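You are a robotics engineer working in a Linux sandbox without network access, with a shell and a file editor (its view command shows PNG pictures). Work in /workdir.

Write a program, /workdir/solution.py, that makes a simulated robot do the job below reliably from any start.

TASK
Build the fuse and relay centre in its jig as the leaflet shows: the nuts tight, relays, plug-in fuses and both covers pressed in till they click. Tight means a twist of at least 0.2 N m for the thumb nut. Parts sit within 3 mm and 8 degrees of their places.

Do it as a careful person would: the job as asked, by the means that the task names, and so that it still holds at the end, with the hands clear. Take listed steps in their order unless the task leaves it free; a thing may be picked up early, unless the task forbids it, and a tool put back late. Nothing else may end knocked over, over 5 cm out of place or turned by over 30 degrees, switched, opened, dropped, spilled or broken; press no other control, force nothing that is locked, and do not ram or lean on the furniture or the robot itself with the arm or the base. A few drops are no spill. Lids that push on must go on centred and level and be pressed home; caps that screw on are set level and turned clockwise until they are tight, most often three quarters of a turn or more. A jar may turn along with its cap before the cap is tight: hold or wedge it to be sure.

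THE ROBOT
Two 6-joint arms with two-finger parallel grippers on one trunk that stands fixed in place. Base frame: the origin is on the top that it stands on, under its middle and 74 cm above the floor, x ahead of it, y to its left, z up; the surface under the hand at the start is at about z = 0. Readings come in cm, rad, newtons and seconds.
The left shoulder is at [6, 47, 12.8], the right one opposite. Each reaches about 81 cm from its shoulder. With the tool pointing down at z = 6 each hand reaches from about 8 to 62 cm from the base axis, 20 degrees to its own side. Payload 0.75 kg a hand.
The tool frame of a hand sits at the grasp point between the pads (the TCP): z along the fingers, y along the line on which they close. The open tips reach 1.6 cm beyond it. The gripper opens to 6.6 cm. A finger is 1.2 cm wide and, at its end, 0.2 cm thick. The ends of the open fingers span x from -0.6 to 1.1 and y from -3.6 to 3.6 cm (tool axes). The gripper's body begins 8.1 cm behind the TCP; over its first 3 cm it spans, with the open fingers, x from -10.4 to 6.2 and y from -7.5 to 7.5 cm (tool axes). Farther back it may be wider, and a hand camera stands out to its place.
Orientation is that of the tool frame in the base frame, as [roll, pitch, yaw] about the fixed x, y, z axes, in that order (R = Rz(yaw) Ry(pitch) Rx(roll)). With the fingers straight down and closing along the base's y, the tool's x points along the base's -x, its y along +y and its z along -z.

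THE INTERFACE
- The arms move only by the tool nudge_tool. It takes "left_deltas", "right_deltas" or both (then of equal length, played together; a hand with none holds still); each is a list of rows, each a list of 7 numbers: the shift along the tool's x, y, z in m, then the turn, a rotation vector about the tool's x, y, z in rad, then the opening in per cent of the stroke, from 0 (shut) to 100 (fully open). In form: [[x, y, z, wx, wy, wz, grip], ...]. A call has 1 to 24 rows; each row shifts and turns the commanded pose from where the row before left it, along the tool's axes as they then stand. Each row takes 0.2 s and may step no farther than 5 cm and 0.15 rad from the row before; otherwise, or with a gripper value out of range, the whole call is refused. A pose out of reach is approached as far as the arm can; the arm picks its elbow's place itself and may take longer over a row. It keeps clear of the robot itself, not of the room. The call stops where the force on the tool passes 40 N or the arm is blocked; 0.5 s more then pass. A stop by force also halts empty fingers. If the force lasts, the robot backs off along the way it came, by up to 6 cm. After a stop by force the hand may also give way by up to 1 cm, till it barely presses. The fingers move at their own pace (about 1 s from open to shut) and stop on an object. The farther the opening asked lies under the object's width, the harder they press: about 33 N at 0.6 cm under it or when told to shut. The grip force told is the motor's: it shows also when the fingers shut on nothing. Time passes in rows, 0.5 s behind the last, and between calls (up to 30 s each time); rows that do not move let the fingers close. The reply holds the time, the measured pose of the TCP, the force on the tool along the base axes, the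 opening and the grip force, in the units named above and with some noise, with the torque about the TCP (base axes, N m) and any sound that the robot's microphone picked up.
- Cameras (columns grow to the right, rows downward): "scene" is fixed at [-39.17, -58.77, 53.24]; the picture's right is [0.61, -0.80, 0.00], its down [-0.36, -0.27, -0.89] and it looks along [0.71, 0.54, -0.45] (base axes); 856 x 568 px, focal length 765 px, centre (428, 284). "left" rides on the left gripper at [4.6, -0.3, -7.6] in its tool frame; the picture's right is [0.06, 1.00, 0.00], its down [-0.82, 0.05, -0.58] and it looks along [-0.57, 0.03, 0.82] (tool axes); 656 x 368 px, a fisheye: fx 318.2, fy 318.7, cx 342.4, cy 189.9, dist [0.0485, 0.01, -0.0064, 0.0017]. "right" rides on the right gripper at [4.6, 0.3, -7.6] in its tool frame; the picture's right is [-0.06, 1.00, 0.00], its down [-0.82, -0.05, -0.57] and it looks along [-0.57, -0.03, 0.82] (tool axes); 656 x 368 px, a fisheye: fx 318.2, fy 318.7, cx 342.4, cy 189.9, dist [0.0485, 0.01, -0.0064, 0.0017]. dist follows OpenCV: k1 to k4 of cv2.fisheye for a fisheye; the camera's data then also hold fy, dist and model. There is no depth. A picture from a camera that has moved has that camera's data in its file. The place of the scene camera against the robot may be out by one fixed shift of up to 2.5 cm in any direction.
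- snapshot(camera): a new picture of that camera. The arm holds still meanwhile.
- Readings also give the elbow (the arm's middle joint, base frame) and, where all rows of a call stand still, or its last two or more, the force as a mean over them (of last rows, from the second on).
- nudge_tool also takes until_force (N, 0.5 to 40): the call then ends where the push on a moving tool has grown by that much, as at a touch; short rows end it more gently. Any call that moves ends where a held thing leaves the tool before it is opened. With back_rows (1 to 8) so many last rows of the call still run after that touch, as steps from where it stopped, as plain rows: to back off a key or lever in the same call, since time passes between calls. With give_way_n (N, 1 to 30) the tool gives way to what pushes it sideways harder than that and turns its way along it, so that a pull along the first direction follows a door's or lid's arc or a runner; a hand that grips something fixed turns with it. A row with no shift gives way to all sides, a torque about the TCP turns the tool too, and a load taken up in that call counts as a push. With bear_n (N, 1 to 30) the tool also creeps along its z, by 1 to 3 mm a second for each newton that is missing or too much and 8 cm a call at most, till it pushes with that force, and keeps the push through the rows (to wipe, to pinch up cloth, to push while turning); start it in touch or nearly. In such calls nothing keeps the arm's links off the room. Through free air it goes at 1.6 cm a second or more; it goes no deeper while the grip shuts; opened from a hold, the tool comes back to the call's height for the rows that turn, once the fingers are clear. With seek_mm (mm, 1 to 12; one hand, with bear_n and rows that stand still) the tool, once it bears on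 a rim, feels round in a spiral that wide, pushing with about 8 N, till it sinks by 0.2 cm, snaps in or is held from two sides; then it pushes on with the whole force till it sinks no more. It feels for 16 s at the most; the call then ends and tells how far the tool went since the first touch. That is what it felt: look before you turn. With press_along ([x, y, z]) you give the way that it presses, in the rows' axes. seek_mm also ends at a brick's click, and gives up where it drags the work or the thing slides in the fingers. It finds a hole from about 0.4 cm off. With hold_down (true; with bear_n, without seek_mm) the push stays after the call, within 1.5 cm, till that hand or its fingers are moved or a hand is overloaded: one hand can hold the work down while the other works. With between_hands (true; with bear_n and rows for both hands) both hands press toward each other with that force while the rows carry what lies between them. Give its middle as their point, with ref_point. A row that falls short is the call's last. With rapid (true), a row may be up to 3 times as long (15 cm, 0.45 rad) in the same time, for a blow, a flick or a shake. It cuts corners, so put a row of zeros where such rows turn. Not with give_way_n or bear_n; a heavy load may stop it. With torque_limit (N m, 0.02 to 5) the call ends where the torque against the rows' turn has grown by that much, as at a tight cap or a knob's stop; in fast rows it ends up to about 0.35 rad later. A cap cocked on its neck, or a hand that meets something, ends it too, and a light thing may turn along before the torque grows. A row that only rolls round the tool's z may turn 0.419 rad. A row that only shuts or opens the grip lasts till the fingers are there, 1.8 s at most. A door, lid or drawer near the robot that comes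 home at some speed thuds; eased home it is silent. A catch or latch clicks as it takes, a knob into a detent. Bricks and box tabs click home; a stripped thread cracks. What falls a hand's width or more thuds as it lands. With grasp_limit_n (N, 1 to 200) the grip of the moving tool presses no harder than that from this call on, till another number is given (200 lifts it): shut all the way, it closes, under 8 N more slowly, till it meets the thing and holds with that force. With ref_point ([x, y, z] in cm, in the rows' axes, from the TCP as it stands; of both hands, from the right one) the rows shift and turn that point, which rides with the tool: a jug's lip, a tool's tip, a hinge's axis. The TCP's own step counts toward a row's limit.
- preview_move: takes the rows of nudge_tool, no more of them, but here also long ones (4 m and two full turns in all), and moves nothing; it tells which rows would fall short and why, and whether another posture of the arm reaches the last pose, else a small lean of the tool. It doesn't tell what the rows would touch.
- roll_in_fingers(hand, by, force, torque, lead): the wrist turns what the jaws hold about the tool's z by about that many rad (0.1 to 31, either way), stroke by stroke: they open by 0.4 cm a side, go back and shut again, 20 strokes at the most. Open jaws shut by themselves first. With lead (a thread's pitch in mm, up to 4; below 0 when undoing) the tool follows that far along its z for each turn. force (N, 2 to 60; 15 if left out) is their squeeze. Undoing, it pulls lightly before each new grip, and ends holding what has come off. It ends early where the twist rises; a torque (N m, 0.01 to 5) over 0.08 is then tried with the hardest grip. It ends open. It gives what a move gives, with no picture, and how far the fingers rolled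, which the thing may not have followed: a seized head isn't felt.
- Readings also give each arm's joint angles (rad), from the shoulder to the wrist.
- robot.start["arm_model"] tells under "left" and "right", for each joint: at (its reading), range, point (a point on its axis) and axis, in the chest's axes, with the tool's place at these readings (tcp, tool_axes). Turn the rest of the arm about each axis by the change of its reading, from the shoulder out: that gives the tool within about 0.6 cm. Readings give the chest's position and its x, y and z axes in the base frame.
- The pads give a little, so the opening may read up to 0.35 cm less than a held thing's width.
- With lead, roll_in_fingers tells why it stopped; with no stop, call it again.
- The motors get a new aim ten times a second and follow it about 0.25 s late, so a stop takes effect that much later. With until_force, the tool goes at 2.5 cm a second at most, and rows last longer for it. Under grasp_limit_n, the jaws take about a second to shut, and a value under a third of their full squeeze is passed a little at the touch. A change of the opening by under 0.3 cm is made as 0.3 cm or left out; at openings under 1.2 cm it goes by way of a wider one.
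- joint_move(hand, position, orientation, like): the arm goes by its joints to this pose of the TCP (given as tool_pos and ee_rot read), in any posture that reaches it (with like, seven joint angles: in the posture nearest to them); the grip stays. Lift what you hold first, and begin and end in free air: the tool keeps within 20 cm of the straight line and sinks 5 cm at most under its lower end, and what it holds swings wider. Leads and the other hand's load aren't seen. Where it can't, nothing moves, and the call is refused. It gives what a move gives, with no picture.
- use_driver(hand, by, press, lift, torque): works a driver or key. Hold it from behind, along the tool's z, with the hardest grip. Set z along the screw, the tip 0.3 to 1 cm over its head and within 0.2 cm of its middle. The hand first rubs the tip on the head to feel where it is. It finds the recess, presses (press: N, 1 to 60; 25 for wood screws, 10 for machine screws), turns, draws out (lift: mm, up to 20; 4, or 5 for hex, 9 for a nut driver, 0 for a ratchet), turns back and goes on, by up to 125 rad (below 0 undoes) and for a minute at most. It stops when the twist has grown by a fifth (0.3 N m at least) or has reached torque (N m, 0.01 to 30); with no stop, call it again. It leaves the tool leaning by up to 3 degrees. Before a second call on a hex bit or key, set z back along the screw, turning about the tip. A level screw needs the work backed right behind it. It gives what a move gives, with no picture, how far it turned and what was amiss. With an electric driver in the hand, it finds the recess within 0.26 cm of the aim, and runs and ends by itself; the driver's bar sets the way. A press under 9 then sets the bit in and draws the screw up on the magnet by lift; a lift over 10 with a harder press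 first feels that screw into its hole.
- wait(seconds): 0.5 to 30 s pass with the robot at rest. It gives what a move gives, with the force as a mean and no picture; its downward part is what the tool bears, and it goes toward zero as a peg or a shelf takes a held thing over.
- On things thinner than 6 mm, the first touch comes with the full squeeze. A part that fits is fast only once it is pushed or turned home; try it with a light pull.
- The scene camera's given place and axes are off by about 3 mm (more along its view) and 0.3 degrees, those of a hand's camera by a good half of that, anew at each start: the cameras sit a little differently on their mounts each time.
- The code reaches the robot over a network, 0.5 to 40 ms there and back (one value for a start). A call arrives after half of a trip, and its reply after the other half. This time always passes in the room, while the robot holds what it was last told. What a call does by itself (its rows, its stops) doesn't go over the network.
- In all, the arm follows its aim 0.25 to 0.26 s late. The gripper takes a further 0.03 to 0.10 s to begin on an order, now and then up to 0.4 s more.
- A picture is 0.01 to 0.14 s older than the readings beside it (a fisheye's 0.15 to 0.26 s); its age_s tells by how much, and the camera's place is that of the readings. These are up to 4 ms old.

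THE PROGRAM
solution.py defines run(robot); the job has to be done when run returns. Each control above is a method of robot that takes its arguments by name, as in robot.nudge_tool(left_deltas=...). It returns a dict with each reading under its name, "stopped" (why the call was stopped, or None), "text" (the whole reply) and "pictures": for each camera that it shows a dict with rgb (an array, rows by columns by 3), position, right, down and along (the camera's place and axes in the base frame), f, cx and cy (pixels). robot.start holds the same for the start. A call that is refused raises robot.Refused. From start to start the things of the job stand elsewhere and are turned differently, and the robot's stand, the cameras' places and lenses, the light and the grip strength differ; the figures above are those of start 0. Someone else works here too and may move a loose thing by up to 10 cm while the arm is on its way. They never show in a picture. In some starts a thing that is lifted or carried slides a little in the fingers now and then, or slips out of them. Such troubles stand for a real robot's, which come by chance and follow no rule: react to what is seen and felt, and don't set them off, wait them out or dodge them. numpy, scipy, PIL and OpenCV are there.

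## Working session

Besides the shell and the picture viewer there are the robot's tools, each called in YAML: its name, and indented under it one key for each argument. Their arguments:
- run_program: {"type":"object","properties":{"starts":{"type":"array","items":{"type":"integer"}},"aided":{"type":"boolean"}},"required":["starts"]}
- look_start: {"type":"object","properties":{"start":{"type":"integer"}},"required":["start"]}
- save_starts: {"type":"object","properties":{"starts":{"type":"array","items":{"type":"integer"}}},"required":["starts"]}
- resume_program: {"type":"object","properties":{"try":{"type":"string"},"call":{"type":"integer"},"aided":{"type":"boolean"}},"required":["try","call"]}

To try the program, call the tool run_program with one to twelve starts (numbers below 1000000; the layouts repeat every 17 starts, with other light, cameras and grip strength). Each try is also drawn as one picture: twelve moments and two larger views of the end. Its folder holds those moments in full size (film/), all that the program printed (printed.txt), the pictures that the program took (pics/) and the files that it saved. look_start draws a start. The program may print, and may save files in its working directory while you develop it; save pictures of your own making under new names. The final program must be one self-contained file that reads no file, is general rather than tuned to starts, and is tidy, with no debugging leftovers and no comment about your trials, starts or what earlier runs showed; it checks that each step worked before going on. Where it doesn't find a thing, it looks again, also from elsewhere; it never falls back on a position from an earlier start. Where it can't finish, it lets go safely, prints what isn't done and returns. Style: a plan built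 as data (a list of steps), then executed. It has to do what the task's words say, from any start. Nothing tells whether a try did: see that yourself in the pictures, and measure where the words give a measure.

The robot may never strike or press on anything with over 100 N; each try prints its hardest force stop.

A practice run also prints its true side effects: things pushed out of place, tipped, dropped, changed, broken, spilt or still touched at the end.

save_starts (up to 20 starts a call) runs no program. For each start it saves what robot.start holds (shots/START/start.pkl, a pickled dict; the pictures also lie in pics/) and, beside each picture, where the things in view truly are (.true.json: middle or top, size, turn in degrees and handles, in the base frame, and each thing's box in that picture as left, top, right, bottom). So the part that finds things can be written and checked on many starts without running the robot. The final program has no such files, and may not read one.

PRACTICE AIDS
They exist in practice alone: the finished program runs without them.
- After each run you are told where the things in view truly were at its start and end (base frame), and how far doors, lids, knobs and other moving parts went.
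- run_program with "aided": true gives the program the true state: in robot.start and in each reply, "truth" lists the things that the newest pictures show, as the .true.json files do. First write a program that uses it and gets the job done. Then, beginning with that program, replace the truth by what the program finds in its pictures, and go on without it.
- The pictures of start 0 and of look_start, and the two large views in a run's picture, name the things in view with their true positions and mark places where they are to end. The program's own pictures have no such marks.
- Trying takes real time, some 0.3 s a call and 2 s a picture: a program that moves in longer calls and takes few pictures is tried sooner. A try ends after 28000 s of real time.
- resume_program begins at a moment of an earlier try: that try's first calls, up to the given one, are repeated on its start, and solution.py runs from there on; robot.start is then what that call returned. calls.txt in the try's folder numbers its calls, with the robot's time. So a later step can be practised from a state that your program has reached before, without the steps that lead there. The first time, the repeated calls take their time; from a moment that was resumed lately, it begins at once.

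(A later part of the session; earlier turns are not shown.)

```bash
cd /workdir && cat src/80_skills.py
```

```text
# ---------------------------------------------------------------- taking and putting

def squeezed(in_hand, grip, core):
    """A part's pose in the hand once the pads have squared and centred it."""
    axis, middle = in_hand[:3, :3] @ grip.pose[:3, 1], apply(in_hand, core)
    turn = unit(np.cross(axis, (0, 1, 0))) * angle_between(axis, (0, 1, 0))
    return from_twist([middle[0], 0.0, middle[2], *turn]) @ shift(*-middle) @ in_hand


def glance(bench, arm, part, pose):
    """Fits a part, whose pose is nearly known, in one picture from where the hand stands."""
    spread = (0.25, 0.25, 0.08, 0.02, 0.02, 0.06)
    view, hiders = arm.look(), bench.hiders(apply(pose, part.kind.core), part)
    fits = [refit([view], part.kind, pose, hiders, spread, lengths) for lengths in ((0.8, 0.5, 0.3, 0.15, 0.08), (0.3, 0.15, 0.08))]
    return max(fits, key=lambda fit: fit.score)


def come_down(bench, part, take):
    """Brings the fingers down to a part, by a last look at it; gives the tool's pose there."""
    arm, hover = take.arm, raised(take.tool, HOVER)
    openings = np.linspace(min(FULL_OPENING, max(5.0, take.opening + 2.0)), take.opening, 5)
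    q = arm.kin.inverse(hover)
    arm.grip = next((wide for wide in openings if bench.room(arm, q, wide, bench.things())[0] > 0.2), take.opening)
    bench.travel(arm, hover)
    seen, part.known = glance(bench, arm, part, take.pose), False
    log("   last look %.2f (was %.2f) seen %.0f" % (seen.score, part.score, seen.seen), (seen.pose - take.pose)[:3, 3].round(2))  # DEV
    if seen.score > part.kind.faint_score:
        part.pose = seen.pose
    elif part.lost_at is not None and norm(part.core - part.lost_at) < 0.5:
        part.pose = take.pose
    else:
        part.lost_at = part.core
        raise Trouble("it is no longer where it was")
    tool = part.pose @ inv(take.pose) @ take.tool
    arm.set_grip(take.opening)
    along_pads = unit(UP - tool[2, 1] * tool[:3, 1])
    arm.lower(tool, (2.2, 1.5, 0.9), way_up=along_pads)
    arm.lower(tool, (0.4, 0.0), free=False, way_up=along_pads)
    log("   at grip", arm.miss(tool).round(2), arm.force)  # DEV
    if norm(arm.miss(tool)) > 0.6:
        raise Trouble("the fingers did not get down to it")
    return tool


def push(bench, part, hold, way):
    """Slides a part over the table, ahead of the shut fingertips or between the fingers."""
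    arm = hold.arm
    with bench.trying(hold.tool):
        tool = shift(*way) @ come_down(bench, part, hold)
        arm.set_grip(0.0)
        arm.move(shift(*0.3 * unit(way)) @ tool, 0.7, free=False)
    log("   pushed", hold.opening, arm.opening, arm.miss(tool).round(2), arm.force)  # DEV
    arm.set_grip(hold.opening)
    arm.move(shift(*-0.3 * unit(way)) @ arm.tool, free=False)
    arm.rise(HOVER)
    part.pose = shift(*way) @ part.pose


def draw_out(arm, tray):
    """Rocks the held part out of a tray's pocket, where it may be wedged, till the tray is seen to stay behind."""
    start, part = arm.tool, arm.held
    lifted, middle = raised(start, 1.0), shift(*part.core + UP)
    for angle in (0.11, 0.17, 0.23):
        turns = [about(side * angle) for about in (rot_y, rot_x, rot_z) for side in (1, -1)]
        for turn in [UPRIGHT, *turns, UPRIGHT]:
            arm.move(middle @ turn @ inv(middle) @ lifted, free=False)
        arm.rise(1.5)
        view = arm.look()
        fit = refit_thing([view], tray, [Thing(part.shape, view.tool @ arm.in_hand).bodies])
        log("   tray %.2f" % fit.score, arm.force, to_twist(inv(tray.pose) @ fit.pose).round(2))  # DEV
        if fit.score > 0.42:
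            tray.pose = fit.pose
            return
    arm.move(start, 0.7, free=False)
    let_go(arm, arm.hold.opening)
    raise Trouble("it is stuck in its tray")


def pick(bench, part, take):
    """Takes a part and lifts it."""
    arm = take.arm
    with bench.trying(take.tool):
        come_down(bench, part, take)
        arm.set_grip(max(0.0, take.grip.width - 1.0))
        log("   shut", arm.opening, take.grip.width)  # DEV
        if not -0.45 < arm.opening - take.grip.width < 0.3:
            arm.set_grip(take.opening)
            raise Trouble("the fingers missed it")
        arm.held, arm.hold, part.handled = part, take, True
        arm.in_hand = arm.as_taken = squeezed(inv(arm.tool) @ part.pose, take.grip, part.kind.core)
        tray = pocket_holder(part.pose, bench.fixtures)
        if tray:
            draw_out(arm, tray)
        arm.rise(HOVER)
        if not see_in_hand(arm, arm.look(), part.shape):
            raise Trouble("it does not lie in the fingers as planned")


def still_holds(arm):
    return arm.opening > arm.hold.grip.width - 0.5


def see_in_hand(arm, view, shape):
    """Finds where the held part lies between the fingers; that it has slid far is believed only on clear evidence."""
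    kind, pose = arm.held.kind, view.tool @ arm.as_taken
    if not still_holds(arm):
        raise Trouble("it slipped out of the fingers")
    frame = view.tool @ shift(*apply(arm.as_taken, kind.core))

    def fitted(slide):
        start = frame @ slide @ inv(frame) @ pose
        return fit_shape([view], shape, start, frame, (0.2, 0.05, 0.15, 0.01, 0.04, 0.015), (10, 6, 4, 3))

    fit = fitted(np.eye(4))
    shifts = [(0.0, 0.0)] if fit.score > 0.7 * kind.clear_score else [(x, z) for x in (-0.4, 0.0, 0.4) for z in (0.0, 0.5)]
    others = [fitted(shift(x, 0.0, z) @ rot_y(turn)) for x, z in shifts for turn in (-0.25, 0.0, 0.25)]
    fit = max([fit] + [other for other in others if other.score > 1.35 * fit.score and other.seen > 0.8 * fit.seen], key=lambda fit: fit.score)
    log("   in hand %.2f seen %.0f" % (fit.score, fit.seen), to_twist(inv(frame) @ fit.pose @ inv(pose) @ frame).round(3))  # DEV
    if fit.score > 0.5 * kind.clear_score:
        arm.in_hand = inv(view.tool) @ fit.pose
    return fit.score > 0.5 * kind.clear_score


def let_go(arm, opening):
    part, arm.held = arm.held, None
    part.pose = arm.tool @ arm.in_hand
    arm.set_grip(opening)
    arm.rise(HOVER)


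def set_down(bench, put):
    """Lays the held part on the table and sees whether it stayed as it was laid."""
    arm, part = put.arm, put.arm.held
    with bench.trying(put.tool):
        bench.travel(arm, raised(put.tool, HOVER))
        see_in_hand(arm, arm.look(), part.shape)
        tool = put.pose @ inv(arm.in_hand)
        tool = raised(tool, max(0.0, 0.08 - apply(tool, hand_points(arm.opening))[:, 2].min()))
        arm.lower(tool, (1.6, 0.8))
        arm.lower(tool, (0.3, 0.0), free=False)
    log("   put down", arm.miss(tool).round(2), arm.force)  # DEV
    let_go(arm, put.opening + 0.8)
    arm.set_grip(FULL_OPENING)
    seen = glance(bench, arm, part, make_pose(put.pose, (*part.pose[:2, 3], put.pose[2, 3])))
    log("   lies %.2f" % seen.score)  # DEV
    part.pose, part.score, part.known = seen.pose, seen.score, seen.score > part.kind.clear_score


# ---------------------------------------------------------------- fitting parts to the box

def see_box(bench, view, *hiders):
    """The box's pose as one picture has it."""
    hiders = [*hiders, *(part.bodies for part in bench.parts if part.fitted and part.shape.opaque)]
    fit = fit_box(view, bench.box.pose, hiders=hiders)
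    if fit.score < 0.45:
        fit = max(fit, fit_box(view, bench.box.pose, True, hiders), key=lambda fit: fit.score)
    log("   box %.2f seen %.0f" % (fit.score, fit.seen), to_twist(inv(bench.box.pose) @ fit.pose).round(3))  # DEV
    return fit.pose if fit.score > 0.3 else bench.box.pose


def aim_at_box(bench, arm, place):
    """From a picture with the part in the hand: the tool's pose that brings the part to a place in the box."""
    view = arm.look()
    if not see_in_hand(arm, view, arm.held.kind.on_box):
        raise Trouble("it does not lie in the fingers as planned")
    held = Thing(arm.held.shape, view.tool @ arm.in_hand)
    goal = see_box(bench, view, *[held.bodies] * held.shape.opaque) @ place @ inv(arm.in_hand)
    q = arm.kin.inverse(goal)
    if q is None or clearance(bench.things(), apply(bench.box.pose @ place @ inv(arm.in_hand), hand_points(arm.opening))) < -0.1:
        raise Trouble("it has slid too far in the fingers")
    return goal


def enter(arm, goal, foot, step):
    """Lowers the held part onto its studs or into its pocket, feeling for the way if need be; tells whether it went in."""
    arm.lower(goal, step.entry + np.array([0.15, -0.1, -0.35, -0.6]), free=False)
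    left = -arm.miss(goal, foot)[2]
    log("   entered", arm.miss(goal, foot).round(2), arm.force)  # DEV
    if left < step.entry - 0.3 and not step.snug:
        arm.lower(goal, [height for height in (0.5, 0.0, -0.25) if height < step.entry - 0.7], free=False)
        return True
    arm.feel_for_hole(6.0, 0.3)
    log("   felt", arm.miss(goal, foot).round(2), arm.force, arm.reply["stopped"], arm.sounds)  # DEV
    return -arm.miss(goal, foot)[2] < step.entry - 0.15 and norm(arm.miss(goal, foot)[:2]) < 0.6


def seat(bench, step, put):
    """Brings the held part into its place and lets go of it."""
    arm, part = put.arm, put.arm.held
    place = inv(bench.box.pose) @ put.pose
    aside = shift(*bench.box.pose[:3, 1] * step.aside)
    bench.travel(arm, aside @ raised(put.tool, step.entry + 4.0))
    bench.sounds.clear()
    goal = aim_at_box(bench, arm, place)
    arm.lower(aside @ goal, step.entry + np.array([2.6, 1.6]))
    for leeway in (0.2, 0.2, 0.3, 0.3, 0.3):
        arm.lower(goal, step.entry + np.array([1.1, 0.7, 0.4]))
        goal, foot = aim_at_box(bench, arm, place), apply(arm.in_hand, part.shape.low * UP)
        log("   over its place", arm.miss(raised(goal, step.entry), foot).round(2), (to_twist(goal @ inv(arm.tool))[3:] / DEG).round(1))  # DEV
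        if norm(arm.miss(goal, foot)[:2]) < leeway and (enter(arm, goal, foot, step) or bench.heard_click):
            break
        arm.rise(step.entry + 1.7 + arm.miss(goal, foot)[2])
    else:
        raise Trouble("it does not go in")
    log("   seated", arm.miss(goal, foot).round(2), arm.force)  # DEV
    let_go(arm, put.opening)
    part.pose, part.fitted = bench.box.pose @ step.place, True


def over_box(bench, arm, point, yaws):
    """Brings the fingers upright over a point of the box; gives the tool's pose with its middle line's tip on that point."""
    tools = [tool_down(point, yaw) @ shift(z=-TIP[2]) for yaw in yaws]
    reached = [(tool, arm.reach(bench.box.pose @ tool)) for tool in tools]
    costs = [arm.effort(q) - min(0.0, bench.room(arm, q, arm.grip, bench.fixtures)[0]) if q is not None else 99.0 for _, q in reached]
    tool = tools[int(np.argmin(costs))]
    bench.travel(arm, raised(bench.box.pose @ tool, HOVER))
    return see_box(bench, arm.look()) @ tool


def press(bench, arm, part, step):
    """Presses on a part with the fingertips, harder and harder till it clicks."""
    if bench.heard_click:
        return
    arm = nearest_arm(bench, part.core, arm, 54)
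    arm.grip = part.kind.grips[0].width - 1.1
    tool = over_box(bench, arm, apply(step.place, part.shape.high * UP) + step.travel * UP, (0.5 * math.pi, -0.5 * math.pi))
    tool = tool @ shift(-TIP[0] / 2)
    arm.lower(tool, (2.2, 1.5, 0.9, 0.5, 0.2))
    arm.move(raised(tool, -0.35), 0.2, free=False)
    touching = arm.aim
    log("   touch", arm.miss(tool).round(2), arm.force)  # DEV
    with contextlib.suppress(Stopped):
        force = 0
        while not bench.heard_click and force < 80:
            force += 7 if arm.force[2] < 30 else min(20 + 8 * part.troubles, 36)
            arm.bear_down(touching, force)
            log("   press", force, arm.miss(tool).round(2), arm.force, arm.sounds)  # DEV
        arm.bear_down(touching, 0)
    log("   pressed", arm.miss(tool).round(2), arm.force, arm.sounds, arm.reply["stopped"])  # DEV
    home = bench.heard_click or (part.troubles > 2 and arm.miss(tool)[2] > step.travel - 0.2)
    arm.rise(HOVER)
    if not home:
        part.troubles += 1
        raise Trouble("it did not click")


def tighten(bench, arm, part, step):
    """Turns a nut down by strokes of the wrist, and then on till it takes the twist asked for."""
    arm.grip = 3.5
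    stud = step.place[:3, 3]
    toward = heading(apply(bench.box.pose, stud) - arm.kin.shoulder) - heading(bench.box.pose[:, 0])
    tool = over_box(bench, arm, stud + 0.4 * UP, [toward])
    arm.lower(tool, (2.2, 1.5, 0.9, 0.4, 0.0))
    arm.hang(tool[:3, 3])
    log("   at nut", arm.miss(tool).round(2), arm.force, arm.q[5].round(2))  # DEV
    for stroke in range(16):
        arm.roll(-2.3 - arm.aim[5])
        if arm.miss(tool)[2] < -0.15:
            arm.rise(arm.miss(tool)[2])
            arm.hang(tool[:3, 3])
        arm.set_grip(1.6)
        if arm.opening < 2.1:
            raise Trouble("the nut is not on its stud")
        try:
            arm.roll(4.6, torque_limit=0.3)
        except Stopped as stop:
            log("   stop", stroke, (tool - arm.tool)[:3, 3].round(2), arm.force, arm.torque, stop)  # DEV
            if "torque" not in str(stop):
                raise
            break
        log("   stroke", stroke, (tool - arm.tool)[:3, 3].round(2), arm.force, arm.torque[2], arm.opening)  # DEV
        arm.set_grip(3.5)
    twists = [0.0]
    while len(twists) < 9 and min(twists[-2:]) < 1.7 * NUT_TWIST and arm.opening > 2.25:
        arm.roll(0.06)
        twists.append(arm.torque[2])
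    log("   twists", np.array(twists))  # DEV
    arm.set_grip(3.5)
    arm.rise(HOVER)
    if max(map(min, zip(twists, twists[1:])), default=0.0) < (1.6 if part.troubles < 3 else 1.25) * NUT_TWIST:
        part.troubles += 1
        raise Trouble("the nut is not tight")


def measure(bench, views, part, step):
    """How a part sits against its place: its shift, the angle that it is off by, and how well it was seen."""
    goal = bench.box.pose @ step.place
    hiders, anchored = bench.hiders(goal[:3, 3], part), [copy.copy(view) for view in views]
    for view in anchored:
        view.pose = bench.box.pose @ inv(see_box(bench, view)) @ view.pose
    spread, reaches = (0.15, 0.15, 0.25, 0.05, 0.05, 0.05), reaches_for(views, goal[:3, 3], (0.35, 0.2, 0.12, 0.08))
    starts = [raised(goal, height) for height in {0.0, step.travel}]
    fit = max((fit_shape(anchored, part.kind.on_box, start, shift(*start[:3, 3]), spread, reaches, hiders) for start in starts),
              key=lambda fit: fit.score)
    gap = (fit.pose - goal)[:3, 3]
    log("   measure", step.name, gap.round(2), "angle %.1f score %.2f seen %.0f" % (turn_between(part.kind, fit.pose, goal) / DEG, fit.score, fit.seen))  # DEV
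    return gap, turn_between(part.kind, fit.pose, goal), fit.score
```

```bash
cd /workdir && awk '$1>=620 && $1<=800' runs/046_start1028/log.txt | cut -c1-170 | head -70; for b in 043 045 046; do echo $b $(cat runs/${b}_*/log.txt | grep -c "not tight") $(cat runs/${b}_*/log.txt | grep -c "not on its stud"); done
```

```text
 622    stroke 0 [ 0.05 -0.01  0.01] [ 1.3 -3.4  0.1] 0.06 2.45
 626    stroke 1 [-0.03  0.    0.01] [0.  0.1 0.2] 0.06 2.45
 630    stroke 2 [-0.06  0.01 -0.01] [-0.1  0.6 -0.5] 0.04 2.45
 634    stroke 3 [ 0.03 -0.02 -0.02] [-0.6  0.3 -0.7] 0.04 2.48
 640    stroke 4 [-0.06  0.01  0.02] [ 0.6 -1.1 -0.5] 0.07 2.48
 644    stroke 5 [-0.01  0.01  0.04] [ 2.2 -5.4  0.1] 0.07 2.45
 648    stroke 6 [ 0.02 -0.01  0.06] [-0.4 -1.3 -0.1] 0.03 2.45
 652    stroke 7 [0.02 0.01 0.04] [-1.5  0.9 -1.9] 0.04 2.45
 656    stop 8 [ 0.36 -0.12 -0.07] [-3.6  1.9  6.9] [ 0.14  0.05 -0.42] stopped in row 6 (left hand): the torque grew by the amount asked; the commanded pose is now the m
 663    twists [0.   0.24 0.15 0.26 0.32 0.43 0.32 0.26]
 666   TROUBLE thumb nut 2, near row the nut is not tight
 671    box 0.78 seen 492 [ 0.071 -0.028  0.083  0.001  0.005 -0.003]
 671    measure thumb nut 2, near row [-0.05 -0.06 -0.03] angle 0.5 score 0.86 seen 60
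 674    box 0.82 seen 366 [ 0.083 -0.051  0.087 -0.001  0.004 -0.   ]
 680    at nut [ 0.03  0.24 -0.03] [ 2.2 -5.2  1.6] -0.07
 683    stop 0 [0.52 0.64 0.07] [ 2.3 -9.5 -0.3] [ 0.04  0.1  -0.12] stopped in row 3 (left hand): the torque grew by the amount asked; the commanded pose is now the meas
 683    twists [0.]
 686   TROUBLE thumb nut 2, near row the nut is not tight
 691    box 0.70 seen 229 [ 0.037  0.124  0.019 -0.006  0.005  0.002]
 691    measure thumb nut 2, near row [-0.   -0.1  -0.02] angle 1.5 score 0.86 seen 60
 694    box 0.82 seen 381 [ 0.077  0.021 -0.016 -0.004  0.004  0.001]
 700    at nut [ 0.08 -0.09  0.  ] [-1.9  2.9 -1. ] -0.05
 703    stop 0 [ 0.41  0.56 -0.15] [ 3.1 -9.4  0.1] [-0.01  0.1  -0.16] stopped in row 2 (left hand): the torque grew by the amount asked; the commanded pose is now the m
 705    twists [0.   0.31 0.24]
 708   TROUBLE thumb nut 2, near row the nut is not tight
 713    box 0.71 seen 250 [-0.03   0.135  0.035 -0.006  0.005  0.001]
 713    measure thumb nut 2, near row [-0.01 -0.08 -0.04] angle 1.3 score 0.85 seen 61
 716    box 0.83 seen 367 [ 0.073  0.001  0.011 -0.004  0.001 -0.   ]
 722    at nut [-0.01 -0.08  0.03] [ 1.3 -1.2 -1.2] -0.06
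 725    stop 0 [ 0.54  0.63 -0.26] [-0.1 -8.3  0. ] [ 0.02  0.09 -0.11] stopped in row 3 (left hand): the torque grew by the amount asked; the commanded pose is now the m
 725    twists [0.]
 728   TROUBLE thumb nut 2, near row the nut is not tight
 733    box 0.71 seen 226 [-0.003  0.109  0.02  -0.006  0.003  0.001]
 733    measure thumb nut 2, near row [-0.   -0.09 -0.  ] angle 1.4 score 0.86 seen 60
 736    box 0.83 seen 367 [ 0.055  0.012  0.009 -0.004  0.002  0.001]
 742    at nut [ 0.1   0.   -0.02] [-0.4  0.7  0. ] -0.05
 745    stop 0 [ 0.46  0.6  -0.15] [  1.4 -10.3   0. ] [ 0.03  0.06 -0.14] stopped in row 2 (left hand): the torque grew by the amount asked; the commanded pose is now th
 746    twists [0.   0.24]
 749   TROUBLE thumb nut 2, near row the nut is not tight
 754    box 0.72 seen 244 [-0.012  0.143  0.008 -0.006  0.004  0.001]
 754    measure thumb nut 2, near row [-0.01 -0.09  0.01] angle 1.2 score 0.85 seen 61
 757    box 0.82 seen 368 [ 0.068  0.    -0.01  -0.004  0.001 -0.001]
 763    at nut [ 0.02 -0.09 -0.13] [-2.1  4.9 -1.1] -0.06
 768    stop 0 [ 0.46  0.58 -0.05] [ 1.7 -7.  -0.6] [ 0.01  0.14 -0.14] stopped in row 3 (left hand): the torque grew by the amount asked; the commanded pose is now the m
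 769    twists [0.   0.27]
 772   TROUBLE thumb nut 2, near row the nut is not tight
 777    box 0.73 seen 238 [ 0.035  0.12   0.019 -0.006  0.003 -0.   ]
 777    measure thumb nut 2, near row [-0.   -0.09  0.02] angle 0.8 score 0.86 seen 61
 780    box 0.83 seen 350 [ 0.108  0.026 -0.004 -0.003  0.002 -0.   ]
 786    at nut [ 0.06 -0.08  0.12] [-0.4  1.  -2.5] -0.07
 789    stop 0 [ 0.48  0.58 -0.02] [  1.9 -10.7  -0.5] [ 0.06  0.08 -0.27] stopped in row 3 (left hand): the torque grew by the amount asked; the commanded pose is now th
 791    twists [0.   0.27 0.29]
 795 CKPT power relay, far row t=992 cpu=47 real=1345
043 1 1
045 5 2
046 18 0
```

```bash
cd /workdir && cat src/50_arm.py
```

```text
# ---------------------------------------------------------------- moving an arm

FULL_OPENING = 6.6
# How much torque a joint gives for each radian that it is kept from its aim, in N cm.
JOINT_STIFFNESS = 34000.0
# Turning a joint back through its slack costs more accuracy than it gains, unless it is off by more than this.
LEAST_REVERSAL = np.array([1.0, 2.5, 2.0, 2.0, 2.0, 3.0]) / 1000
# The robot keeps each hand out of a dome round its arm's base: its radius, and the height from which it narrows.
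KEEP_OUT, DOME_FOOT = 12.8, 4.4


class Trouble(Exception):
    """A step did not work; the bench is looked over and the step is tried again."""


class Stopped(Trouble):
    """The robot ended a move early."""


class Arm:
    """One arm with its camera.

    The joints sag and stick, so each is aimed past its goal by its slack, and they read wrong by
    offsets that calibrate() finds. All poses that go in or come out are true ones.
    """

    def __init__(self, robot, hand, sounds):
        self.robot, self.hand, self.sounds = robot, hand, sounds
        self.side = 1 if hand == "left" else -1
        self.read_kin = Kinematics(robot.start["arm_model"][hand], np.array(robot.start["chest position"]))
        self.kin = copy.copy(self.read_kin)
        self.offsets = np.zeros(6)
        self.read(robot.start)
        self.read_mount = inv(self.kin.forward(self.q)) @ View(robot.start["pictures"][hand]).read_pose
        self.mount = self.finger_mount = self.read_mount
        self.grip = FULL_OPENING
        self.lose_aim()
        self.held = self.hold = self.in_hand = self.as_taken = None

    def read(self, reply):
        """Takes over a reply; the joint readings are coarse, so they are made to agree with the tool's position."""
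        rough = self.kin.from_reading(reply[self.hand + "_joint angles"])
        gap = reply[self.hand + "_tool_pos"] - self.read_kin.forward(rough)[:3, 3]
        self.q = rough + np.linalg.lstsq(self.read_kin.jacobian(rough)[:3], gap, rcond=0.03)[0]
        self.opening = reply[self.hand + "_grip_width"]
        self.force = np.array(reply[self.hand + "_ft_force"])
        self.torque = np.array(reply[self.hand + "_ft_torque"])
        self.sounds += [line for line in reply.get("text", "").splitlines() if line.startswith("heard")]
        self.reply = reply

    @property
    def joints(self):
        return self.q + self.offsets

    @property
    def tool(self):
        return self.kin.forward(self.joints)

    def reach(self, pose):
        """Joint angles for a pose, or None unless the arm has room to move there."""
        q = self.kin.inverse(pose)
        if q is not None and self.kin.margin(q) > 0.15 and q[2] > 0.55 and 0.35 < q[4] < 2.05:
            return q
        return None

    def off_base(self, q, opening):
        """How far the hand is outside the dome round the base."""
        if q[2] < 1.9:
            return math.inf
        x, y, z = (apply(self.kin.forward(q - self.offsets), hand_points(opening)) - (*self.kin.shoulder[:2], DOME_FOOT)).T
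        return float(np.sqrt(x * x + y * y + np.maximum(z, 0.0) ** 2).min()) - KEEP_OUT

    @staticmethod
    def effort(q):
        """How awkward a posture is: the arm stretched, the wrist straight or folded, the forearm rolled."""
        return 3 * max(0.0, 0.9 - q[2]) + max(0.0, 0.7 - q[4]) + 2 * max(0.0, q[4] - 1.85) + 0.15 * abs(q[3]) + 0.05 * abs(q[5])

    def slack(self, q):
        """How far each joint sags from its aim, and how far to either side of that it sticks."""
        frames = self.kin.frames(q)
        reach = math.hypot(*(frames[4][:2, 3] - self.kin.shoulder[:2]))
        sag = np.array([0.0, 0.65 * reach - 6.0, 5.0, 0.0, 0.0, 0.0])
        stick = np.array([2.0, 0.22 * reach + 8.5, 9.0, 4.5, 6.5, 4.0])
        return sag / 1000 + self.bias, stick / 1000

    def nudge(self, steps, **options):
        """Plays steps of the tool, each a shift and a turn in its own axes."""
        percent = float(np.clip(self.grip / FULL_OPENING * 100, 0, 100))
        rows = [[*(np.array(step[:3]) / 100).tolist(), *map(float, step[3:]), percent] for step in steps]
        for first in range(0, len(rows), 24):
            self.read(self.robot.nudge_tool(**{self.hand + "_deltas": rows[first:first + 24]}, **options))
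            if self.reply["stopped"] or "out of reach" in self.reply["text"]:
                self.lose_aim()
                raise Stopped(self.reply["stopped"] or "the arm fell short")

    def drive(self, aims, rests=0, **options):
        """Takes the motors' aims through a list of joint angles."""
        steps, pending = [], list(aims)[::-1]
        while pending:
            step = to_twist(inv(self.kin.forward(self.aim)) @ self.kin.forward(pending[-1]))
            count = math.ceil(max(norm(step[:3]) / 4.5, norm(step[3:]) / 0.145))
            if count > 1:
                pending += list(np.linspace(pending[-1], self.aim, count + 1)[1:-1])
            else:
                steps.append(step)
                self.aim = pending.pop()
        self.nudge(steps + [np.zeros(6)] * rests, **options)

    def follow(self, path, free=True, **options):
        """Takes the joints through a list of angles. In free air, what they end off by is learnt for the next move."""
        start = here = self.joints
        aims, driven = [self.aim], np.zeros(6, bool)
        for goal in path:
            moving = np.abs(goal - here) > np.where((goal - here) * self.sides < 0, LEAST_REVERSAL, 6e-4)
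            self.sides, driven = np.where(moving, np.sign(goal - here), self.sides), driven | moving
            sag, stick = self.slack(goal - self.offsets)
            aims.append(np.where(driven, goal - self.offsets - sag + self.sides * stick, aims[-1]))
            here = np.where(moving, goal, here)
        self.drive(aims[1:], **options)
        if free:
            moved = (self.joints - start) * np.sign(here - start) > 0.003
            self.bias += np.where(moved, 0.7, 0.4 * driven) * np.clip(self.joints - path[-1], -0.02, 0.02)

    def lose_aim(self):
        """Guesses the aim after a call in which the robot chose it."""
        self.bias, self.sides = np.zeros(6), np.zeros(6)
        self.aim, self.aim_known = self.q - self.slack(self.q)[0], False

    def aim_anew(self):
        """Gives the arm a known aim again, where it stands."""
        self.lose_aim()
        pose = self.read_kin.forward(self.aim)
        self.read(self.robot.joint_move(hand=self.hand, position=pose[:3, 3].tolist(), like=self.kin.to_reading(self.aim),
                                        orientation=Rotation.from_matrix(pose[:3, :3]).as_euler("xyz").tolist()))
        self.aim_known = True

    def move(self, goal, step=3.0, **options):
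        """Moves the tool straight to a pose."""
        path, origin = [self.joints], self.tool
        gap = to_twist(inv(origin) @ goal)
        count = int(max(norm(gap[:3]) / step, norm(gap[3:]) / 0.12)) + 1
        for share in np.arange(1, count + 1) / count:
            q = self.kin.inverse(origin @ from_twist(gap * share), path[-1])
            if q is None or self.kin.margin(q) < 0.02 or np.abs(q - path[-1]).max() > 0.6:
                raise Trouble("the arm cannot go straight there")
            path.append(q)
        self.follow(path[1:], **options)

    def lower(self, goal, heights, free=True, way_up=UP):
        """Comes down toward a pose step by step, so that each joint keeps to one side of its slack."""
        for height in heights:
            self.move(shift(*height * way_up) @ goal, 1.5, free=free)
            if free and self.miss(goal) @ way_up < -height - (0.5 if self.force[2] > 6 else 0.9):
                self.bias = np.zeros(6)
                raise Trouble("something is in the way")

    def rise(self, height):
        """Goes straight up or down, or by the shoulder alone where the arm is too far stretched for that."""
        if not self.aim_known:
            self.aim_anew()
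        q = self.kin.inverse(raised(self.tool, height), self.joints)
        if q is None or q[2] < 0.4 or self.kin.margin(q) < 0.03 or abs(q[4]) < 0.2:
            self.follow([self.joints + (0, height / self.kin.jacobian(self.joints)[2, 1], 0, 0, 0, 0)], free=False)
        else:
            self.move(raised(self.tool, height), 1.5, free=False)

    def hang(self, position):
        """Aims the joints at the middle of their slack for this place of the tool, so that it goes along with a thing."""
        q = self.kin.inverse(make_pose(self.tool, position), self.joints) - self.offsets
        self.drive([np.append((q - self.slack(q)[0])[:5], self.aim[5])])

    def roll(self, angle, **options):
        count = int(abs(angle) / 0.4) + 1
        self.aim = self.aim + (0, 0, 0, 0, 0, angle)
        self.nudge([(0, 0, 0, 0, 0, angle / count)] * count, **options)

    def bear_down(self, touching, force):
        """Pushes down with about this force, by aiming the shoulder and the elbow on from where they were at the touch."""
        levers = -self.kin.jacobian(self.joints)[2] * (0, 1, 0.6, 0, 0, 0)
        self.drive([touching + levers * force / JOINT_STIFFNESS], rests=1)

    def feel_for_hole(self, force, radius):
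        down = (self.tool[:3, :3].T @ -UP).tolist()
        with contextlib.suppress(Stopped):
            self.nudge([np.zeros(6)] * 12, bear_n=force, seek_mm=10 * radius, press_along=down)
        self.aim_anew()

    def swing(self, start, goal):
        """Joint angles along the way on which all joints turn evenly."""
        coarse = [self.kin.forward(q) for q in np.linspace(start, goal, 9)]
        gaps = [to_twist(inv(a) @ b) for a, b in zip(coarse, coarse[1:])]
        count = int(8 * max(max(norm(gap[:3]) / 4.0, norm(gap[3:]) / 0.135) for gap in gaps)) + 1
        return list(np.linspace(start, goal, count + 1)[1:])

    def miss(self, goal, point=TIP):
        """How far a point of the tool still has to go."""
        return apply(goal, point) - apply(self.tool, point)

        self.grip = opening
        self.nudge([np.zeros(6)])

    def look(self):
        self.read(self.robot.wait(seconds=0.5))
        view = View(self.robot.snapshot(camera=self.hand)["pictures"][self.hand])
        view.q, view.opening = self.q, self.opening
        self.place(view)
        return view

    def place(self, view):
        """Gives a view its true pose and blanks out the fingers."""
        view.tool = self.kin.forward(view.q + self.offsets)
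        view.pose = view.tool @ self.mount
        seen_tool = view.pose @ inv(self.finger_mount)
        fingers = [solid.moved(seen_tool) for solid in finger_solids(view.opening, 0.1)]
        view.free = view.in_lens & (1 - view.cover(fingers))


def viewpoint(point, distance, yaw, tilt):
    """The tool's pose that has a point in the camera's clear view, beyond the fingertips."""
    pose = tool_down((0, 0, 0), yaw, tilt)
    pose[:3, 3] = np.asarray(point) - apply(pose, np.array([4.6, 0.0, -7.6]) + distance * unit([-0.36, 0.0, 0.93]))
    return pose
```

```bash
cd /workdir && diff <(sed -n '/^def tighten/,/^def measure/p' old/src_043/80_skills.py) <(sed -n '/^def tighten/,/^def measure/p' src/80_skills.py); diff old/src_043/50_arm.py src/50_arm.py; for b in 043 046; do echo == $b; grep -h -B1 "twists" runs/${b}_*/log.txt | grep -v "^--" | sed 's/stopped in row \([0-9]*\).*/row \1/' | paste - - | tr -s ' ' | cut -c1-170 | head -70; done
```

```text
11a12,14
>         if arm.miss(tool)[2] < -0.15:
>             arm.rise(arm.miss(tool)[2])
>             arm.hang(tool[:3, 3])
24,25c27,28
<     twists = []
<     while len(twists) < 8 and sum(twist > 1.7 * NUT_TWIST for twist in twists) < 2:
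---
>     twists = [0.0]
>     while len(twists) < 9 and min(twists[-2:]) < 1.7 * NUT_TWIST and arm.opening > 2.25:
31c34,35
<     if max(twists) < 1.4 * NUT_TWIST:
---
>     if max(map(min, zip(twists, twists[1:])), default=0.0) < (1.6 if part.troubles < 3 else 1.25) * NUT_TWIST:
>         part.troubles += 1
149c149
<     def lower(self, goal, heights, free=True):
---
>     def lower(self, goal, heights, free=True, way_up=UP):
152,153c152,153
<             self.move(raised(goal, height), 1.5, free=free)
<             if free and self.miss(goal)[2] < -height - 0.5:
---
>             self.move(shift(*height * way_up) @ goal, 1.5, free=free)
>             if free and self.miss(goal) @ way_up < -height - (0.5 if self.force[2] > 6 else 0.9):
== 043
 352 stop 8 [ 0.57 0.09 -0.13] [-2.3 1.8 2.7] [ 0.38 0.07 -0.35] row 6	 360 twists [0.15 0.24 0.32 0.14 0.23 0.25 0.4 0.22]
 465 stop 8 [0.08 0.03 0.02] [0.3 0.5 2.7] [ 0.11 0.07 -0.27] row 6	 468 twists [0.27 0.35 0.36]
 556 stop 8 [ 0.06 0.12 -0.22] [-1. 1.7 0.4] [ 0.15 0.03 -0.19] row 7	 561 twists [0.23 0.26 0.32 0.36 0.39]
 674 stop 8 [ 0.2 -0.03 0.08] [-0.8 1.6 -0.6] [ 0.09 0.09 -0.27] row 7	 676 twists [0.42 0.43]
 342 stop 8 [ 0.05 0.06 -0.19] [ 0.3 0.6 -0.4] [-0.03 0.25 -0.22] row 7	 346 twists [0.26 0.29 0.36 0.37]
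 433 stop 8 [ 0.06 0.15 -0.1 ] [ 0.8 -1.2 1.6] [ 0.1 0.11 -0.2 ] row 6	 438 twists [0.26 0.29 0.34 0.43 0.41]
 550 stop 8 [ 0.09 0.12 -0. ] [-2.1 4.8 -0.3] [-0.31 0.07 -0.19] row 6	 556 twists [0.23 0.24 0.31 0.34 0.4 0.38]
 671 stop 8 [-0.03 0.09 -0.1 ] [-0.7 1.8 0.6] [ 0.07 -0.06 -0.18] row 8	 677 twists [0.26 0.27 0.32 0.34 0.39 0.45]
 348 stop 8 [ 0.62 0.14 -0.18] [-4.5 2. 4.9] [ 0.14 0.11 -0.29] row 6	 356 twists [0.19 0.26 0.07 0.11 0.24 0.19 0.18 0.25]
 376 stop 0 [ 0.09 0.13 -0.13] [-3. 3.2 0.2] [-0.05 0.07 -0.22] row 3	 382 twists [0.23 0.26 0.3 0.33 0.37 0.4 ]
 469 stop 8 [ 0.09 0.08 -0.06] [-0.2 1.5 0.2] [ 0.01 -0.03 -0.33] row 7	 473 twists [0.27 0.34 0.4 0.43]
 560 stop 8 [ 0.08 0.13 -0.19] [-2.2 3.9 0.9] [-0.3 -0.06 -0.19] row 6	 566 twists [0.2 0.31 0.34 0.33 0.4 0.43]
 654 stop 8 [ 0.04 0.12 -0.17] [-2. 3.5 -1. ] [-0.06 -0.1 -0.23] row 7	 656 twists [0.35 0.41]
 344 stop 8 [ 0.03 0.06 -0.25] [-3.5 4.4 0.5] [-0.03 -0.04 -0.25] row 6	 347 twists [0.27 0.44 0.46]
 434 stop 8 [ 0.11 0.13 -0.01] [-0.8 3.4 0.9] [-0.16 -0.02 -0.22] row 6	 440 twists [0.27 0.25 0.31 0.34 0.41 0.5 ]
 624 stop 1 [ 0.11 0.09 -0.1 ] [-2.9 5.7 0.6] [-0.18 0.03 -0.18] row 7	 630 twists [0.25 0.22 0.33 0.34 0.39 0.42]
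 743 stop 8 [ 0.01 0.03 -0. ] [-1.8 4.2 0.8] [-0.16 -0.01 -0.3 ] row 6	 747 twists [0.32 0.34 0.36 0.46]
 415 stop 0 [ 0.01 -0.08 0.18] [-3.3 6.7 0.8] [-0.25 -0.12 -0.17] row 2	 419 twists [0.26 0.27 0.35 0.37]
 525 stop 8 [ 0.09 0.1 -0.17] [-0.3 -1.6 1.4] [ 0.23 -0.03 -0.18] row 6	 531 twists [0.18 0.24 0.31 0.31 0.39 0.46]
 630 stop 8 [ 0.14 0.13 -0.05] [-2.9 7.4 0.3] [ 0.05 -0.13 -0.23] row 7	 636 twists [0.29 0.3 0.29 0.42 0.3 0.45]
 724 stop 8 [ 0.92 -0.17 -0.05] [-7.1 5.4 0.3] [ 0.17 0.03 -0.03] row 6	 732 twists [0.09 0.21 0.18 0.31 0.3 0.3 0.3 0.37]
 345 stop 8 [ 0.05 0.06 -0.08] [-0.5 -0.2 3.1] [-0.12 0.03 -0.23] row 6	 353 twists [0.23 0.25 0.33 0.34 0.33 0.32 0.39 0.29]
 440 stop 8 [ 0.09 0.07 -0.12] [-1. 1.8 -0.5] [-0.16 0. -0.28] row 7	 444 twists [0.3 0.31 0.35 0.41]
 531 stop 8 [ 0.18 -0.46 -0.1 ] [-4.9 10.1 9. ] [ 0.03 0.09 -0.23] row 9	 539 twists [0.22 0.23 0.34 0.09 0.09 0.13 0. 0.09]
 651 stop 8 [ 0.31 -0.1 -0.2 ] [-2.6 2.8 5. ] [ 0.04 0.08 -0.41] row 7	 656 twists [0.22 0.24 0.27 0.4 0.38]
 323 stop 8 [ 0.22 0.03 -0.08] [-4.3 5.2 1.6] [ 0. 0. -0.46] row 8	 328 twists [0.24 0.27 0.31 0.42 0.52]
 415 stop 8 [0.05 0.12 0.07] [ 2.6 -2.2 3.5] [ 0.27 0.07 -0.14] row 6	 420 twists [0.21 0.25 0.34 0.37 0.39]
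 536 stop 8 [ 0.64 -0.06 -0.1 ] [-8.7 8.1 5.1] [-0.07 -0.05 -0.12] row 7	 544 twists [0.26 0.32 0.19 0.25 0.25 0.39 0.27 0.23]
 631 stop 8 [-0.01 0.02 0.03] [-2.3 2.5 -0.1] [-0.19 -0.01 -0.28] row 6	 634 twists [0.23 0.38 0.39]
 364 stop 8 [-0.11 0.12 -0.18] [ 2.4 -2.5 1.8] [ 0.13 0.12 -0.23] row 6	 367 twists [0.3 0.38 0.39]
 454 stop 8 [ 0.03 0.02 -0.02] [ 0.8 -0.4 1.8] [ 0.1 0.08 -0.21] row 6	 459 twists [0.27 0.3 0.32 0.4 0.39]
 564 stop 8 [0.04 0.1 0.02] [ 3.1 -2.3 3. ] [-0.02 0.01 -0.19] row 6	 569 twists [0.29 0.28 0.32 0.35 0.37]
 657 stop 8 [-0.08 0.13 0.06] [-0.4 -0.5 2.7] [ 0.22 -0.08 -0.19] row 6	 663 twists [0.22 0.25 0.31 0.34 0.38 0.43]
 354 stop 8 [ 0.1 0.06 -0.01] [-1.6 1.3 -0.3] [-0.1 0.1 -0.22] row 7	 358 twists [0.24 0.24 0.35 0.37]
 446 stop 8 [-0.01 0.06 -0.09] [ 1.3 -2.6 4.4] [-0.03 0.12 -0.14] row 9	 453 twists [0.2 0.25 0.32 0.33 0.33 0.37 0.36]
 541 stop 8 [0.02 0.08 0.05] [ 5.7 -9.4 8.1] [ 0.39 0.15 -0.16] row 6	 548 twists [0.22 0.25 0.21 0.3 0.34 0.37 0.38]
 635 stop 8 [ 0.02 0.11 -0.42] [-2.9 6.3 0.4] [-0.2 0.09 -0.22] row 7	 641 twists [0.23 0.3 0.31 0.34 0.37 0.44]
 321 stop 8 [0. 0.06 0.13] [0.1 1.7 2.1] [ 0.01 -0.04 -0.22] row 6	 326 twists [0.25 0.33 0.34 0.37 0.37]
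 413 stop 8 [ 0.35 -0.11 -0.06] [-3.5 3.6 5.5] [-0.02 0. -0.32] row 7	 420 twists [0.32 0.34 0.36 0.15 0.34 0.33 0.42]
 533 stop 8 [ 0.55 -0.05 -0.09] [-4. 5.4 0.5] [-0.06 -0.05 -0.29] row 6	 541 twists [0.23 0.37 0.2 0.15 0.29 0.34 0.17 0.28]
 628 stop 8 [ 0.14 -0.05 0.04] [-0.3 0.4 0.9] [-0.02 0.04 -0.29] row 6	 630 twists [0.42 0.4 ]
 459 stop 8 [ 0.05 0.09 -0.14] [-1.1 2.1 0. ] [-0.13 -0.09 -0.26] row 6	 462 twists [0.34 0.42 0.35]
 556 stop 8 [0.03 0.06 0.03] [ 1.1 -2.6 2.4] [ 0.36 0.13 -0.12] row 6	 563 twists [0.27 0.23 0.3 0.29 0.33 0.35 0.38]
 650 stop 8 [ 0.01 0.08 -0.05] [-0.8 2.1 0.6] [-0.17 0. -0.16] row 7	 654 twists [0.21 0.31 0.35 0.38]
 741 stop 8 [-0.03 0.1 -0.1 ] [-0.4 0.2 -0.5] [-0.04 0.01 -0.27] row 6	 743 twists [0.38 0.4 ]
 326 stop 8 [ 0.08 0.08 -0.11] [-1. 1. -0.8] [ 0.17 -0.14 -0.2 ] row 8	 331 twists [0.24 0.27 0.31 0.37 0.39]
 418 stop 8 [ 0.09 0.06 -0.07] [0. 1. 2.] [-0.07 0.15 -0.2 ] row 6	 421 twists [0.19 0.37 0.37]
 509 stop 8 [ 0.58 0.09 -0.04] [-5. 2.9 2.7] [ 0.02 -0.03 -0.15] row 6	 517 twists [0.15 0.23 0.35 0.21 0.25 0.29 0.26 0.25]
 604 stop 8 [ 0.03 0.08 -0.2 ] [-0.4 1.9 -0.3] [-0.17 0.12 -0.27] row 7	 609 twists [0.25 0.28 0.32 0.38 0.4 ]
== 046
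 348 stop 8 [ 0.1 0.16 -0.17] [0.3 0.7 0.9] [ 0.16 -0.29 -0.22] row 8	 354 twists [0. 0.27 0.23 0.27 0.31 0.36 0.4 ]
 445 stop 8 [ 0.01 0.13 -0.08] [-2.5 3. -0.7] [-0.13 -0.14 -0.32] row 7	 447 twists [0. 0.35 0.41]
 538 stop 8 [ 0.03 0.16 -0.06] [0.7 1.5 0.6] [-0.24 -0.01 -0.24] row 6	 542 twists [0. 0.27 0.33 0.34 0.4 ]
 656 stop 8 [ 0.36 -0.12 -0.07] [-3.6 1.9 6.9] [ 0.14 0.05 -0.42] row 6	 663 twists [0. 0.24 0.15 0.26 0.32 0.43 0.32 0.26]
 683 stop 0 [0.52 0.64 0.07] [ 2.3 -9.5 -0.3] [ 0.04 0.1 -0.12] row 3	 683 twists [0.]
 703 stop 0 [ 0.41 0.56 -0.15] [ 3.1 -9.4 0.1] [-0.01 0.1 -0.16] row 2	 705 twists [0. 0.31 0.24]
 725 stop 0 [ 0.54 0.63 -0.26] [-0.1 -8.3 0. ] [ 0.02 0.09 -0.11] row 3	 725 twists [0.]
 745 stop 0 [ 0.46 0.6 -0.15] [ 1.4 -10.3 0. ] [ 0.03 0.06 -0.14] row 2	 746 twists [0. 0.24]
 768 stop 0 [ 0.46 0.58 -0.05] [ 1.7 -7. -0.6] [ 0.01 0.14 -0.14] row 3	 769 twists [0. 0.27]
 789 stop 0 [ 0.48 0.58 -0.02] [ 1.9 -10.7 -0.5] [ 0.06 0.08 -0.27] row 3	 791 twists [0. 0.27 0.29]
 330 stop 8 [-0.01 0.02 -0.07] [ 0.8 -0.1 3.6] [-0.08 0.04 -0.2 ] row 7	 335 twists [0. 0.23 0.25 0.32 0.37 0.37]
 422 stop 8 [ 0.06 0.05 -0.05] [-1.7 2.1 0.7] [ 0.17 -0.15 -0.19] row 6	 425 twists [0. 0.29 0.34 0.36]
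 544 stop 8 [ 0.56 0.05 -0.15] [-5.9 4.1 2.7] [-0.1 -0.02 -0.11] row 6	 546 twists [0. 0.22 0.29]
 566 stop 0 [ 0.1 -0.01 -0.01] [-2.5 2.9 -0.3] [-0.13 0.08 -0.2 ] row 2	 571 twists [0. 0.22 0.28 0.27 0.36 0.41]
 668 stop 8 [ 0.06 0.04 -0.05] [-0.6 2. 0.3] [-0.06 -0.1 -0.23] row 6	 673 twists [0. 0.25 0.36 0.32 0.34 0.45]
 369 stop 8 [0.12 0.06 0.02] [-1.2 2. 0.1] [-0.3 -0.01 -0.24] row 7	 375 twists [0. 0.27 0.25 0.33 0.29 0.35 0.37]
 462 stop 8 [0.15 0.06 0.08] [-0.9 -0.1 0.7] [ 0.03 0.07 -0.24] row 6	 466 twists [0. 0.33 0.33 0.39 0.36]
 555 stop 8 [-0.09 0.15 -0. ] [ 1.3 -0.8 0.6] [-0.09 -0.08 -0.31] row 5	 558 twists [0. 0.33 0.45 0.46]
 645 stop 8 [ 0.07 -0.04 0.01] [-0.7 -0.3 -0.5] [ 0.13 0.03 -0.36] row 8	 648 twists [0. 0.31 0.34 0.39]
 331 stop 8 [-0.01 0.03 -0.11] [ 0.2 0.2 -0.4] [ 0.06 -0.13 -0.16] row 8	 337 twists [0. 0.23 0.34 0.32 0.31 0.43 0.5 ]
 429 stop 8 [ 0.26 0.05 -0.11] [-0.1 -1.4 0.7] [ 0.09 0.04 -0.32] row 6	 433 twists [0. 0.31 0.25 0.4 0.38]
 525 stop 8 [-0.09 0.14 0. ] [-2.8 6. 0.4] [ 0.07 -0.13 -0.16] row 6	 529 twists [0. 0.22 0.27 0.35 0.39]
 620 stop 8 [0.04 0.01 0.04] [-0.8 -1.4 0.5] [ 0.15 -0.04 -0.19] row 6	 625 twists [0. 0.25 0.25 0.3 0.36 0.4 ]
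 346 stop 8 [ 0.08 0.05 -0.12] [-0.1 0.6 1.9] [-0.11 -0.06 -0.25] row 6	 351 twists [0. 0.27 0.28 0.33 0.36 0.41]
 463 stop 8 [ 0.34 -0.07 -0.02] [-3.6 3.6 7.2] [ 0.04 0.02 -0.46] row 7	 469 twists [0. 0.24 0.18 0.34 0.33 0.35 0.57]
 561 stop 8 [ 0.01 0.12 -0.11] [-1.4 3. -0.9] [ 0. -0.15 -0.09] row 7	 569 twists [0. 0.21 0.19 0.21 0.3 0.35 0.32 0.36 0.37]
 659 stop 8 [ 0.46 -0.08 -0.02] [-4.8 4.3 7.6] [-0.05 0. -0.46] row 7	 664 twists [0. 0.28 0.31 0.32 0.34 0.35]
 353 stop 8 [-0.1 0.06 -0.04] [-1.6 2.7 -0.1] [-0.14 0.15 -0.18] row 9	 358 twists [0. 0.25 0.3 0.33 0.35 0.38]
 445 stop 8 [ 0.52 -0.01 -0.08] [-6.2 7.3 3.4] [-0.09 0.03 -0.38] row 6	 450 twists [0. 0.2 0.25 0.32 0.31 0.23]
 470 stop 0 [-0.16 -0.12 -0.02] [1.1 2.7 1.4] [-0.25 -0.17 -0.3 ] row 3	 475 twists [0. 0.27 0.3 0.32 0.38 0.44]
 589 stop 9 [0.07 0.05 0.15] [ 0.2 -1.3 2.2] [ 0.28 -0.02 -0.18] row 6	 594 twists [0. 0.24 0.27 0.32 0.37 0.41]
 685 stop 8 [ 0.41 -0.01 -0.04] [-2.5 3.7 4. ] [-0.03 0.06 -0.37] row 6	 691 twists [0. 0.21 0.25 0.32 0.37 0.3 0.3 ]
 711 stop 0 [-0.11 -0.24 -0.03] [-0.4 -0.3 7.8] [-0.14 -0.12 -0.28] row 2	 715 twists [0. 0.24 0.33 0.34 0.43]
 323 stop 8 [ 0.13 0.05 -0.07] [-0.6 1.9 0. ] [-0.05 0.16 -0.24] row 7	 328 twists [0. 0.22 0.3 0.3 0.4 0.4 ]
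 417 stop 8 [-0.07 0.12 -0.14] [-1.2 2.1 -0.5] [ 0.01 -0.17 -0.22] row 6	 421 twists [0. 0.27 0.28 0.37 0.42]
 528 stop 8 [ 0.12 0.16 -0.09] [-3.3 3.5 0.2] [-0.1 -0.18 -0.31] row 6	 530 twists [0. 0.34 0.37]
 618 stop 8 [ 0.21 -0.45 -0.05] [-6.9 12.8 6. ] [-0.01 -0.01 -0.26] row 9	 620 twists [0. 0.3 0.43]
 640 stop 0 [ 0.42 0.62 -0.05] [ 1.6 -8.7 0.1] [ 0.07 0.09 -0.13] row 3	 641 twists [0. 0.16]
 661 stop 0 [ 0.48 0.69 -0.13] [ 1.6 -10.9 0.3] [ 0.03 0. -0.16] row 3	 661 twists [0.]
 681 stop 0 [0.38 0.55 0.03] [ 1.1 -9. 0. ] [ 0.03 0.2 -0.23] row 3	 683 twists [0. 0.36 0.34]
 336 stop 8 [ 0.07 -0.03 -0.07] [ 1.7 -0.1 0.2] [-0.06 0.27 -0.26] row 7	 340 twists [0. 0.26 0.3 0.35 0.37]
 427 stop 8 [0.09 0.03 0.07] [-0.6 1. -0.5] [-0.06 0.15 -0.19] row 7	 433 twists [0. 0.22 0.21 0.31 0.33 0.37 0.36]
 541 stop 8 [ 0.66 0.12 -0.11] [-5. 2.4 -0.2] [ 0.16 0.08 -0.09] row 6	 542 twists [0. 0.13]
 562 stop 0 [ 0.03 -0.05 -0.09] [-2.9 5.2 -0.1] [-0.17 -0.04 -0.33] row 3	 567 twists [0. 0.31 0.28 0.28 0.42 0.42]
 687 stop 8 [-0.02 -0.59 -0.02] [-5.6 12.6 9.3] [ 0.11 -0.03 -0.37] row 9	 689 twists [0. 0.43 0.46]
 355 stop 8 [0.05 0.1 0.12] [-2.6 1.6 -0.8] [-0.08 -0.18 -0.12] row 6	 361 twists [0. 0.18 0.3 0.32 0.33 0.34 0.41]
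 448 stop 8 [ 0.03 0.07 -0.01] [ 1.5 -2.3 3.7] [ 0.26 0.07 -0.24] row 6	 452 twists [0. 0.29 0.28 0.41 0.43]
 541 stop 8 [ 0.45 0.09 -0.07] [-3.5 3. 3.9] [-0.03 0.11 -0.43] row 7	 545 twists [0. 0.21 0.19 0.38 0.41]
 632 stop 8 [ 0.2 -0.45 -0.11] [-6.7 8.8 7.6] [-0.04 0.11 -0.2 ] row 9	 635 twists [0. 0.23 0.32 0.3 ]
 655 stop 0 [ 0.37 0.64 -0.13] [ 0.7 -10.9 -0.5] [-0.03 0.09 -0.18] row 3	 656 twists [0. 0.19]
 676 stop 0 [ 0.24 0.59 -0.02] [ 1.8 -8.6 -0.2] [ 0. 0.09 -0.19] row 3	 680 twists [0. 0.35 0.31 0.37 0.19]
 700 stop 0 [-0.1 -0.13 0.02] [ 0.1 -0.4 2.2] [ 0.01 -0.02 -0.3 ] row 3	 702 twists [0. 0.36 0.49]
 325 stop 8 [ 0.09 0.08 -0.1 ] [ 0.5 -1.2 0.9] [ 0.08 0.17 -0.35] row 7	 329 twists [0. 0.22 0.33 0.41 0.49]
 418 stop 8 [ 0.05 0.08 -0.04] [-1.2 -0.3 -0.4] [ 0.14 -0.22 -0.24] row 8	 423 twists [0. 0.31 0.31 0.32 0.35 0.43]
 514 stop 8 [ 0.2 0.09 -0.16] [ 0.9 -0.1 0.2] [-0.04 0.07 -0.21] row 7	 519 twists [0. 0.24 0.32 0.3 0.36 0.43]
 606 stop 8 [ 0.02 0.06 -0.1 ] [-1.1 1. -0.6] [ 0.04 -0.06 -0.16] row 8	 611 twists [0. 0.18 0.27 0.26 0.36 0.38]
 447 stop 8 [ 0.19 -0.33 0.02] [-5. 8.1 4.7] [-0.06 -0.02 -0.43] row 9	 450 twists [0. 0.3 0.34 0.34]
 541 stop 8 [ 0.02 0.02 -0.09] [ 1.1 -2.4 2.6] [ 0.24 0.17 -0.23] row 10	 545 twists [0. 0.33 0.29 0.37 0.38]
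 633 stop 8 [-0.09 -0.4 0.16] [-2.6 8.7 0.5] [-0.05 -0.17 -0.22] row 10	 636 twists [0. 0.23 0.32 0.25]
 656 stop 0 [-0.02 -0.09 -0.05] [ 1.4 -2.1 0.8] [ 0.02 -0.01 -0.29] row 3	 663 twists [0. 0.34 0.3 0.29 0.25 0.33 0.42 0.45]
 779 stop 8 [0.2 0.08 0.11] [ 0.7 -1.7 2.1] [ 0.16 0.13 -0.31] row 6	 781 twists [0. 0.34 0.4 ]
2075 stop 9 [-0.07 0.04 -0.16] [0.2 0.6 0.8] [-0.04 -0.13 -0.17] row 5	2082 twists [0. 0.18 0.23 0.3 0.36 0.32 0.37 0.43]
2170 stop 8 [ 0.17 -0.25 -0.12] [-3.8 6.9 7.5] [-0.1 -0.02 -0.45] row 8	2176 twists [0. 0.17 0.21 0.32 0.35 0.22 0.23]
2196 stop 0 [-0.01 -0.15 -0.02] [-1.2 2.3 3.7] [-0.17 -0.21 -0.25] row 3	2201 twists [0. 0.21 0.28 0.29 0.39 0.35]
2318 stop 8 [-0.04 0.11 -0.09] [ 1.5 -0.7 -0.5] [ 0.05 0.01 -0.3 ] row 6	2320 twists [0. 0.4 0.44]
2416 stop 8 [ 0. 0.17 -0.11] [ 0.2 0.2 -0.5] [ 0.04 0.11 -0.13] row 9	2423 twists [0. 0.15 0.22 0.28 0.29 0.18 0.34 0.39]
```

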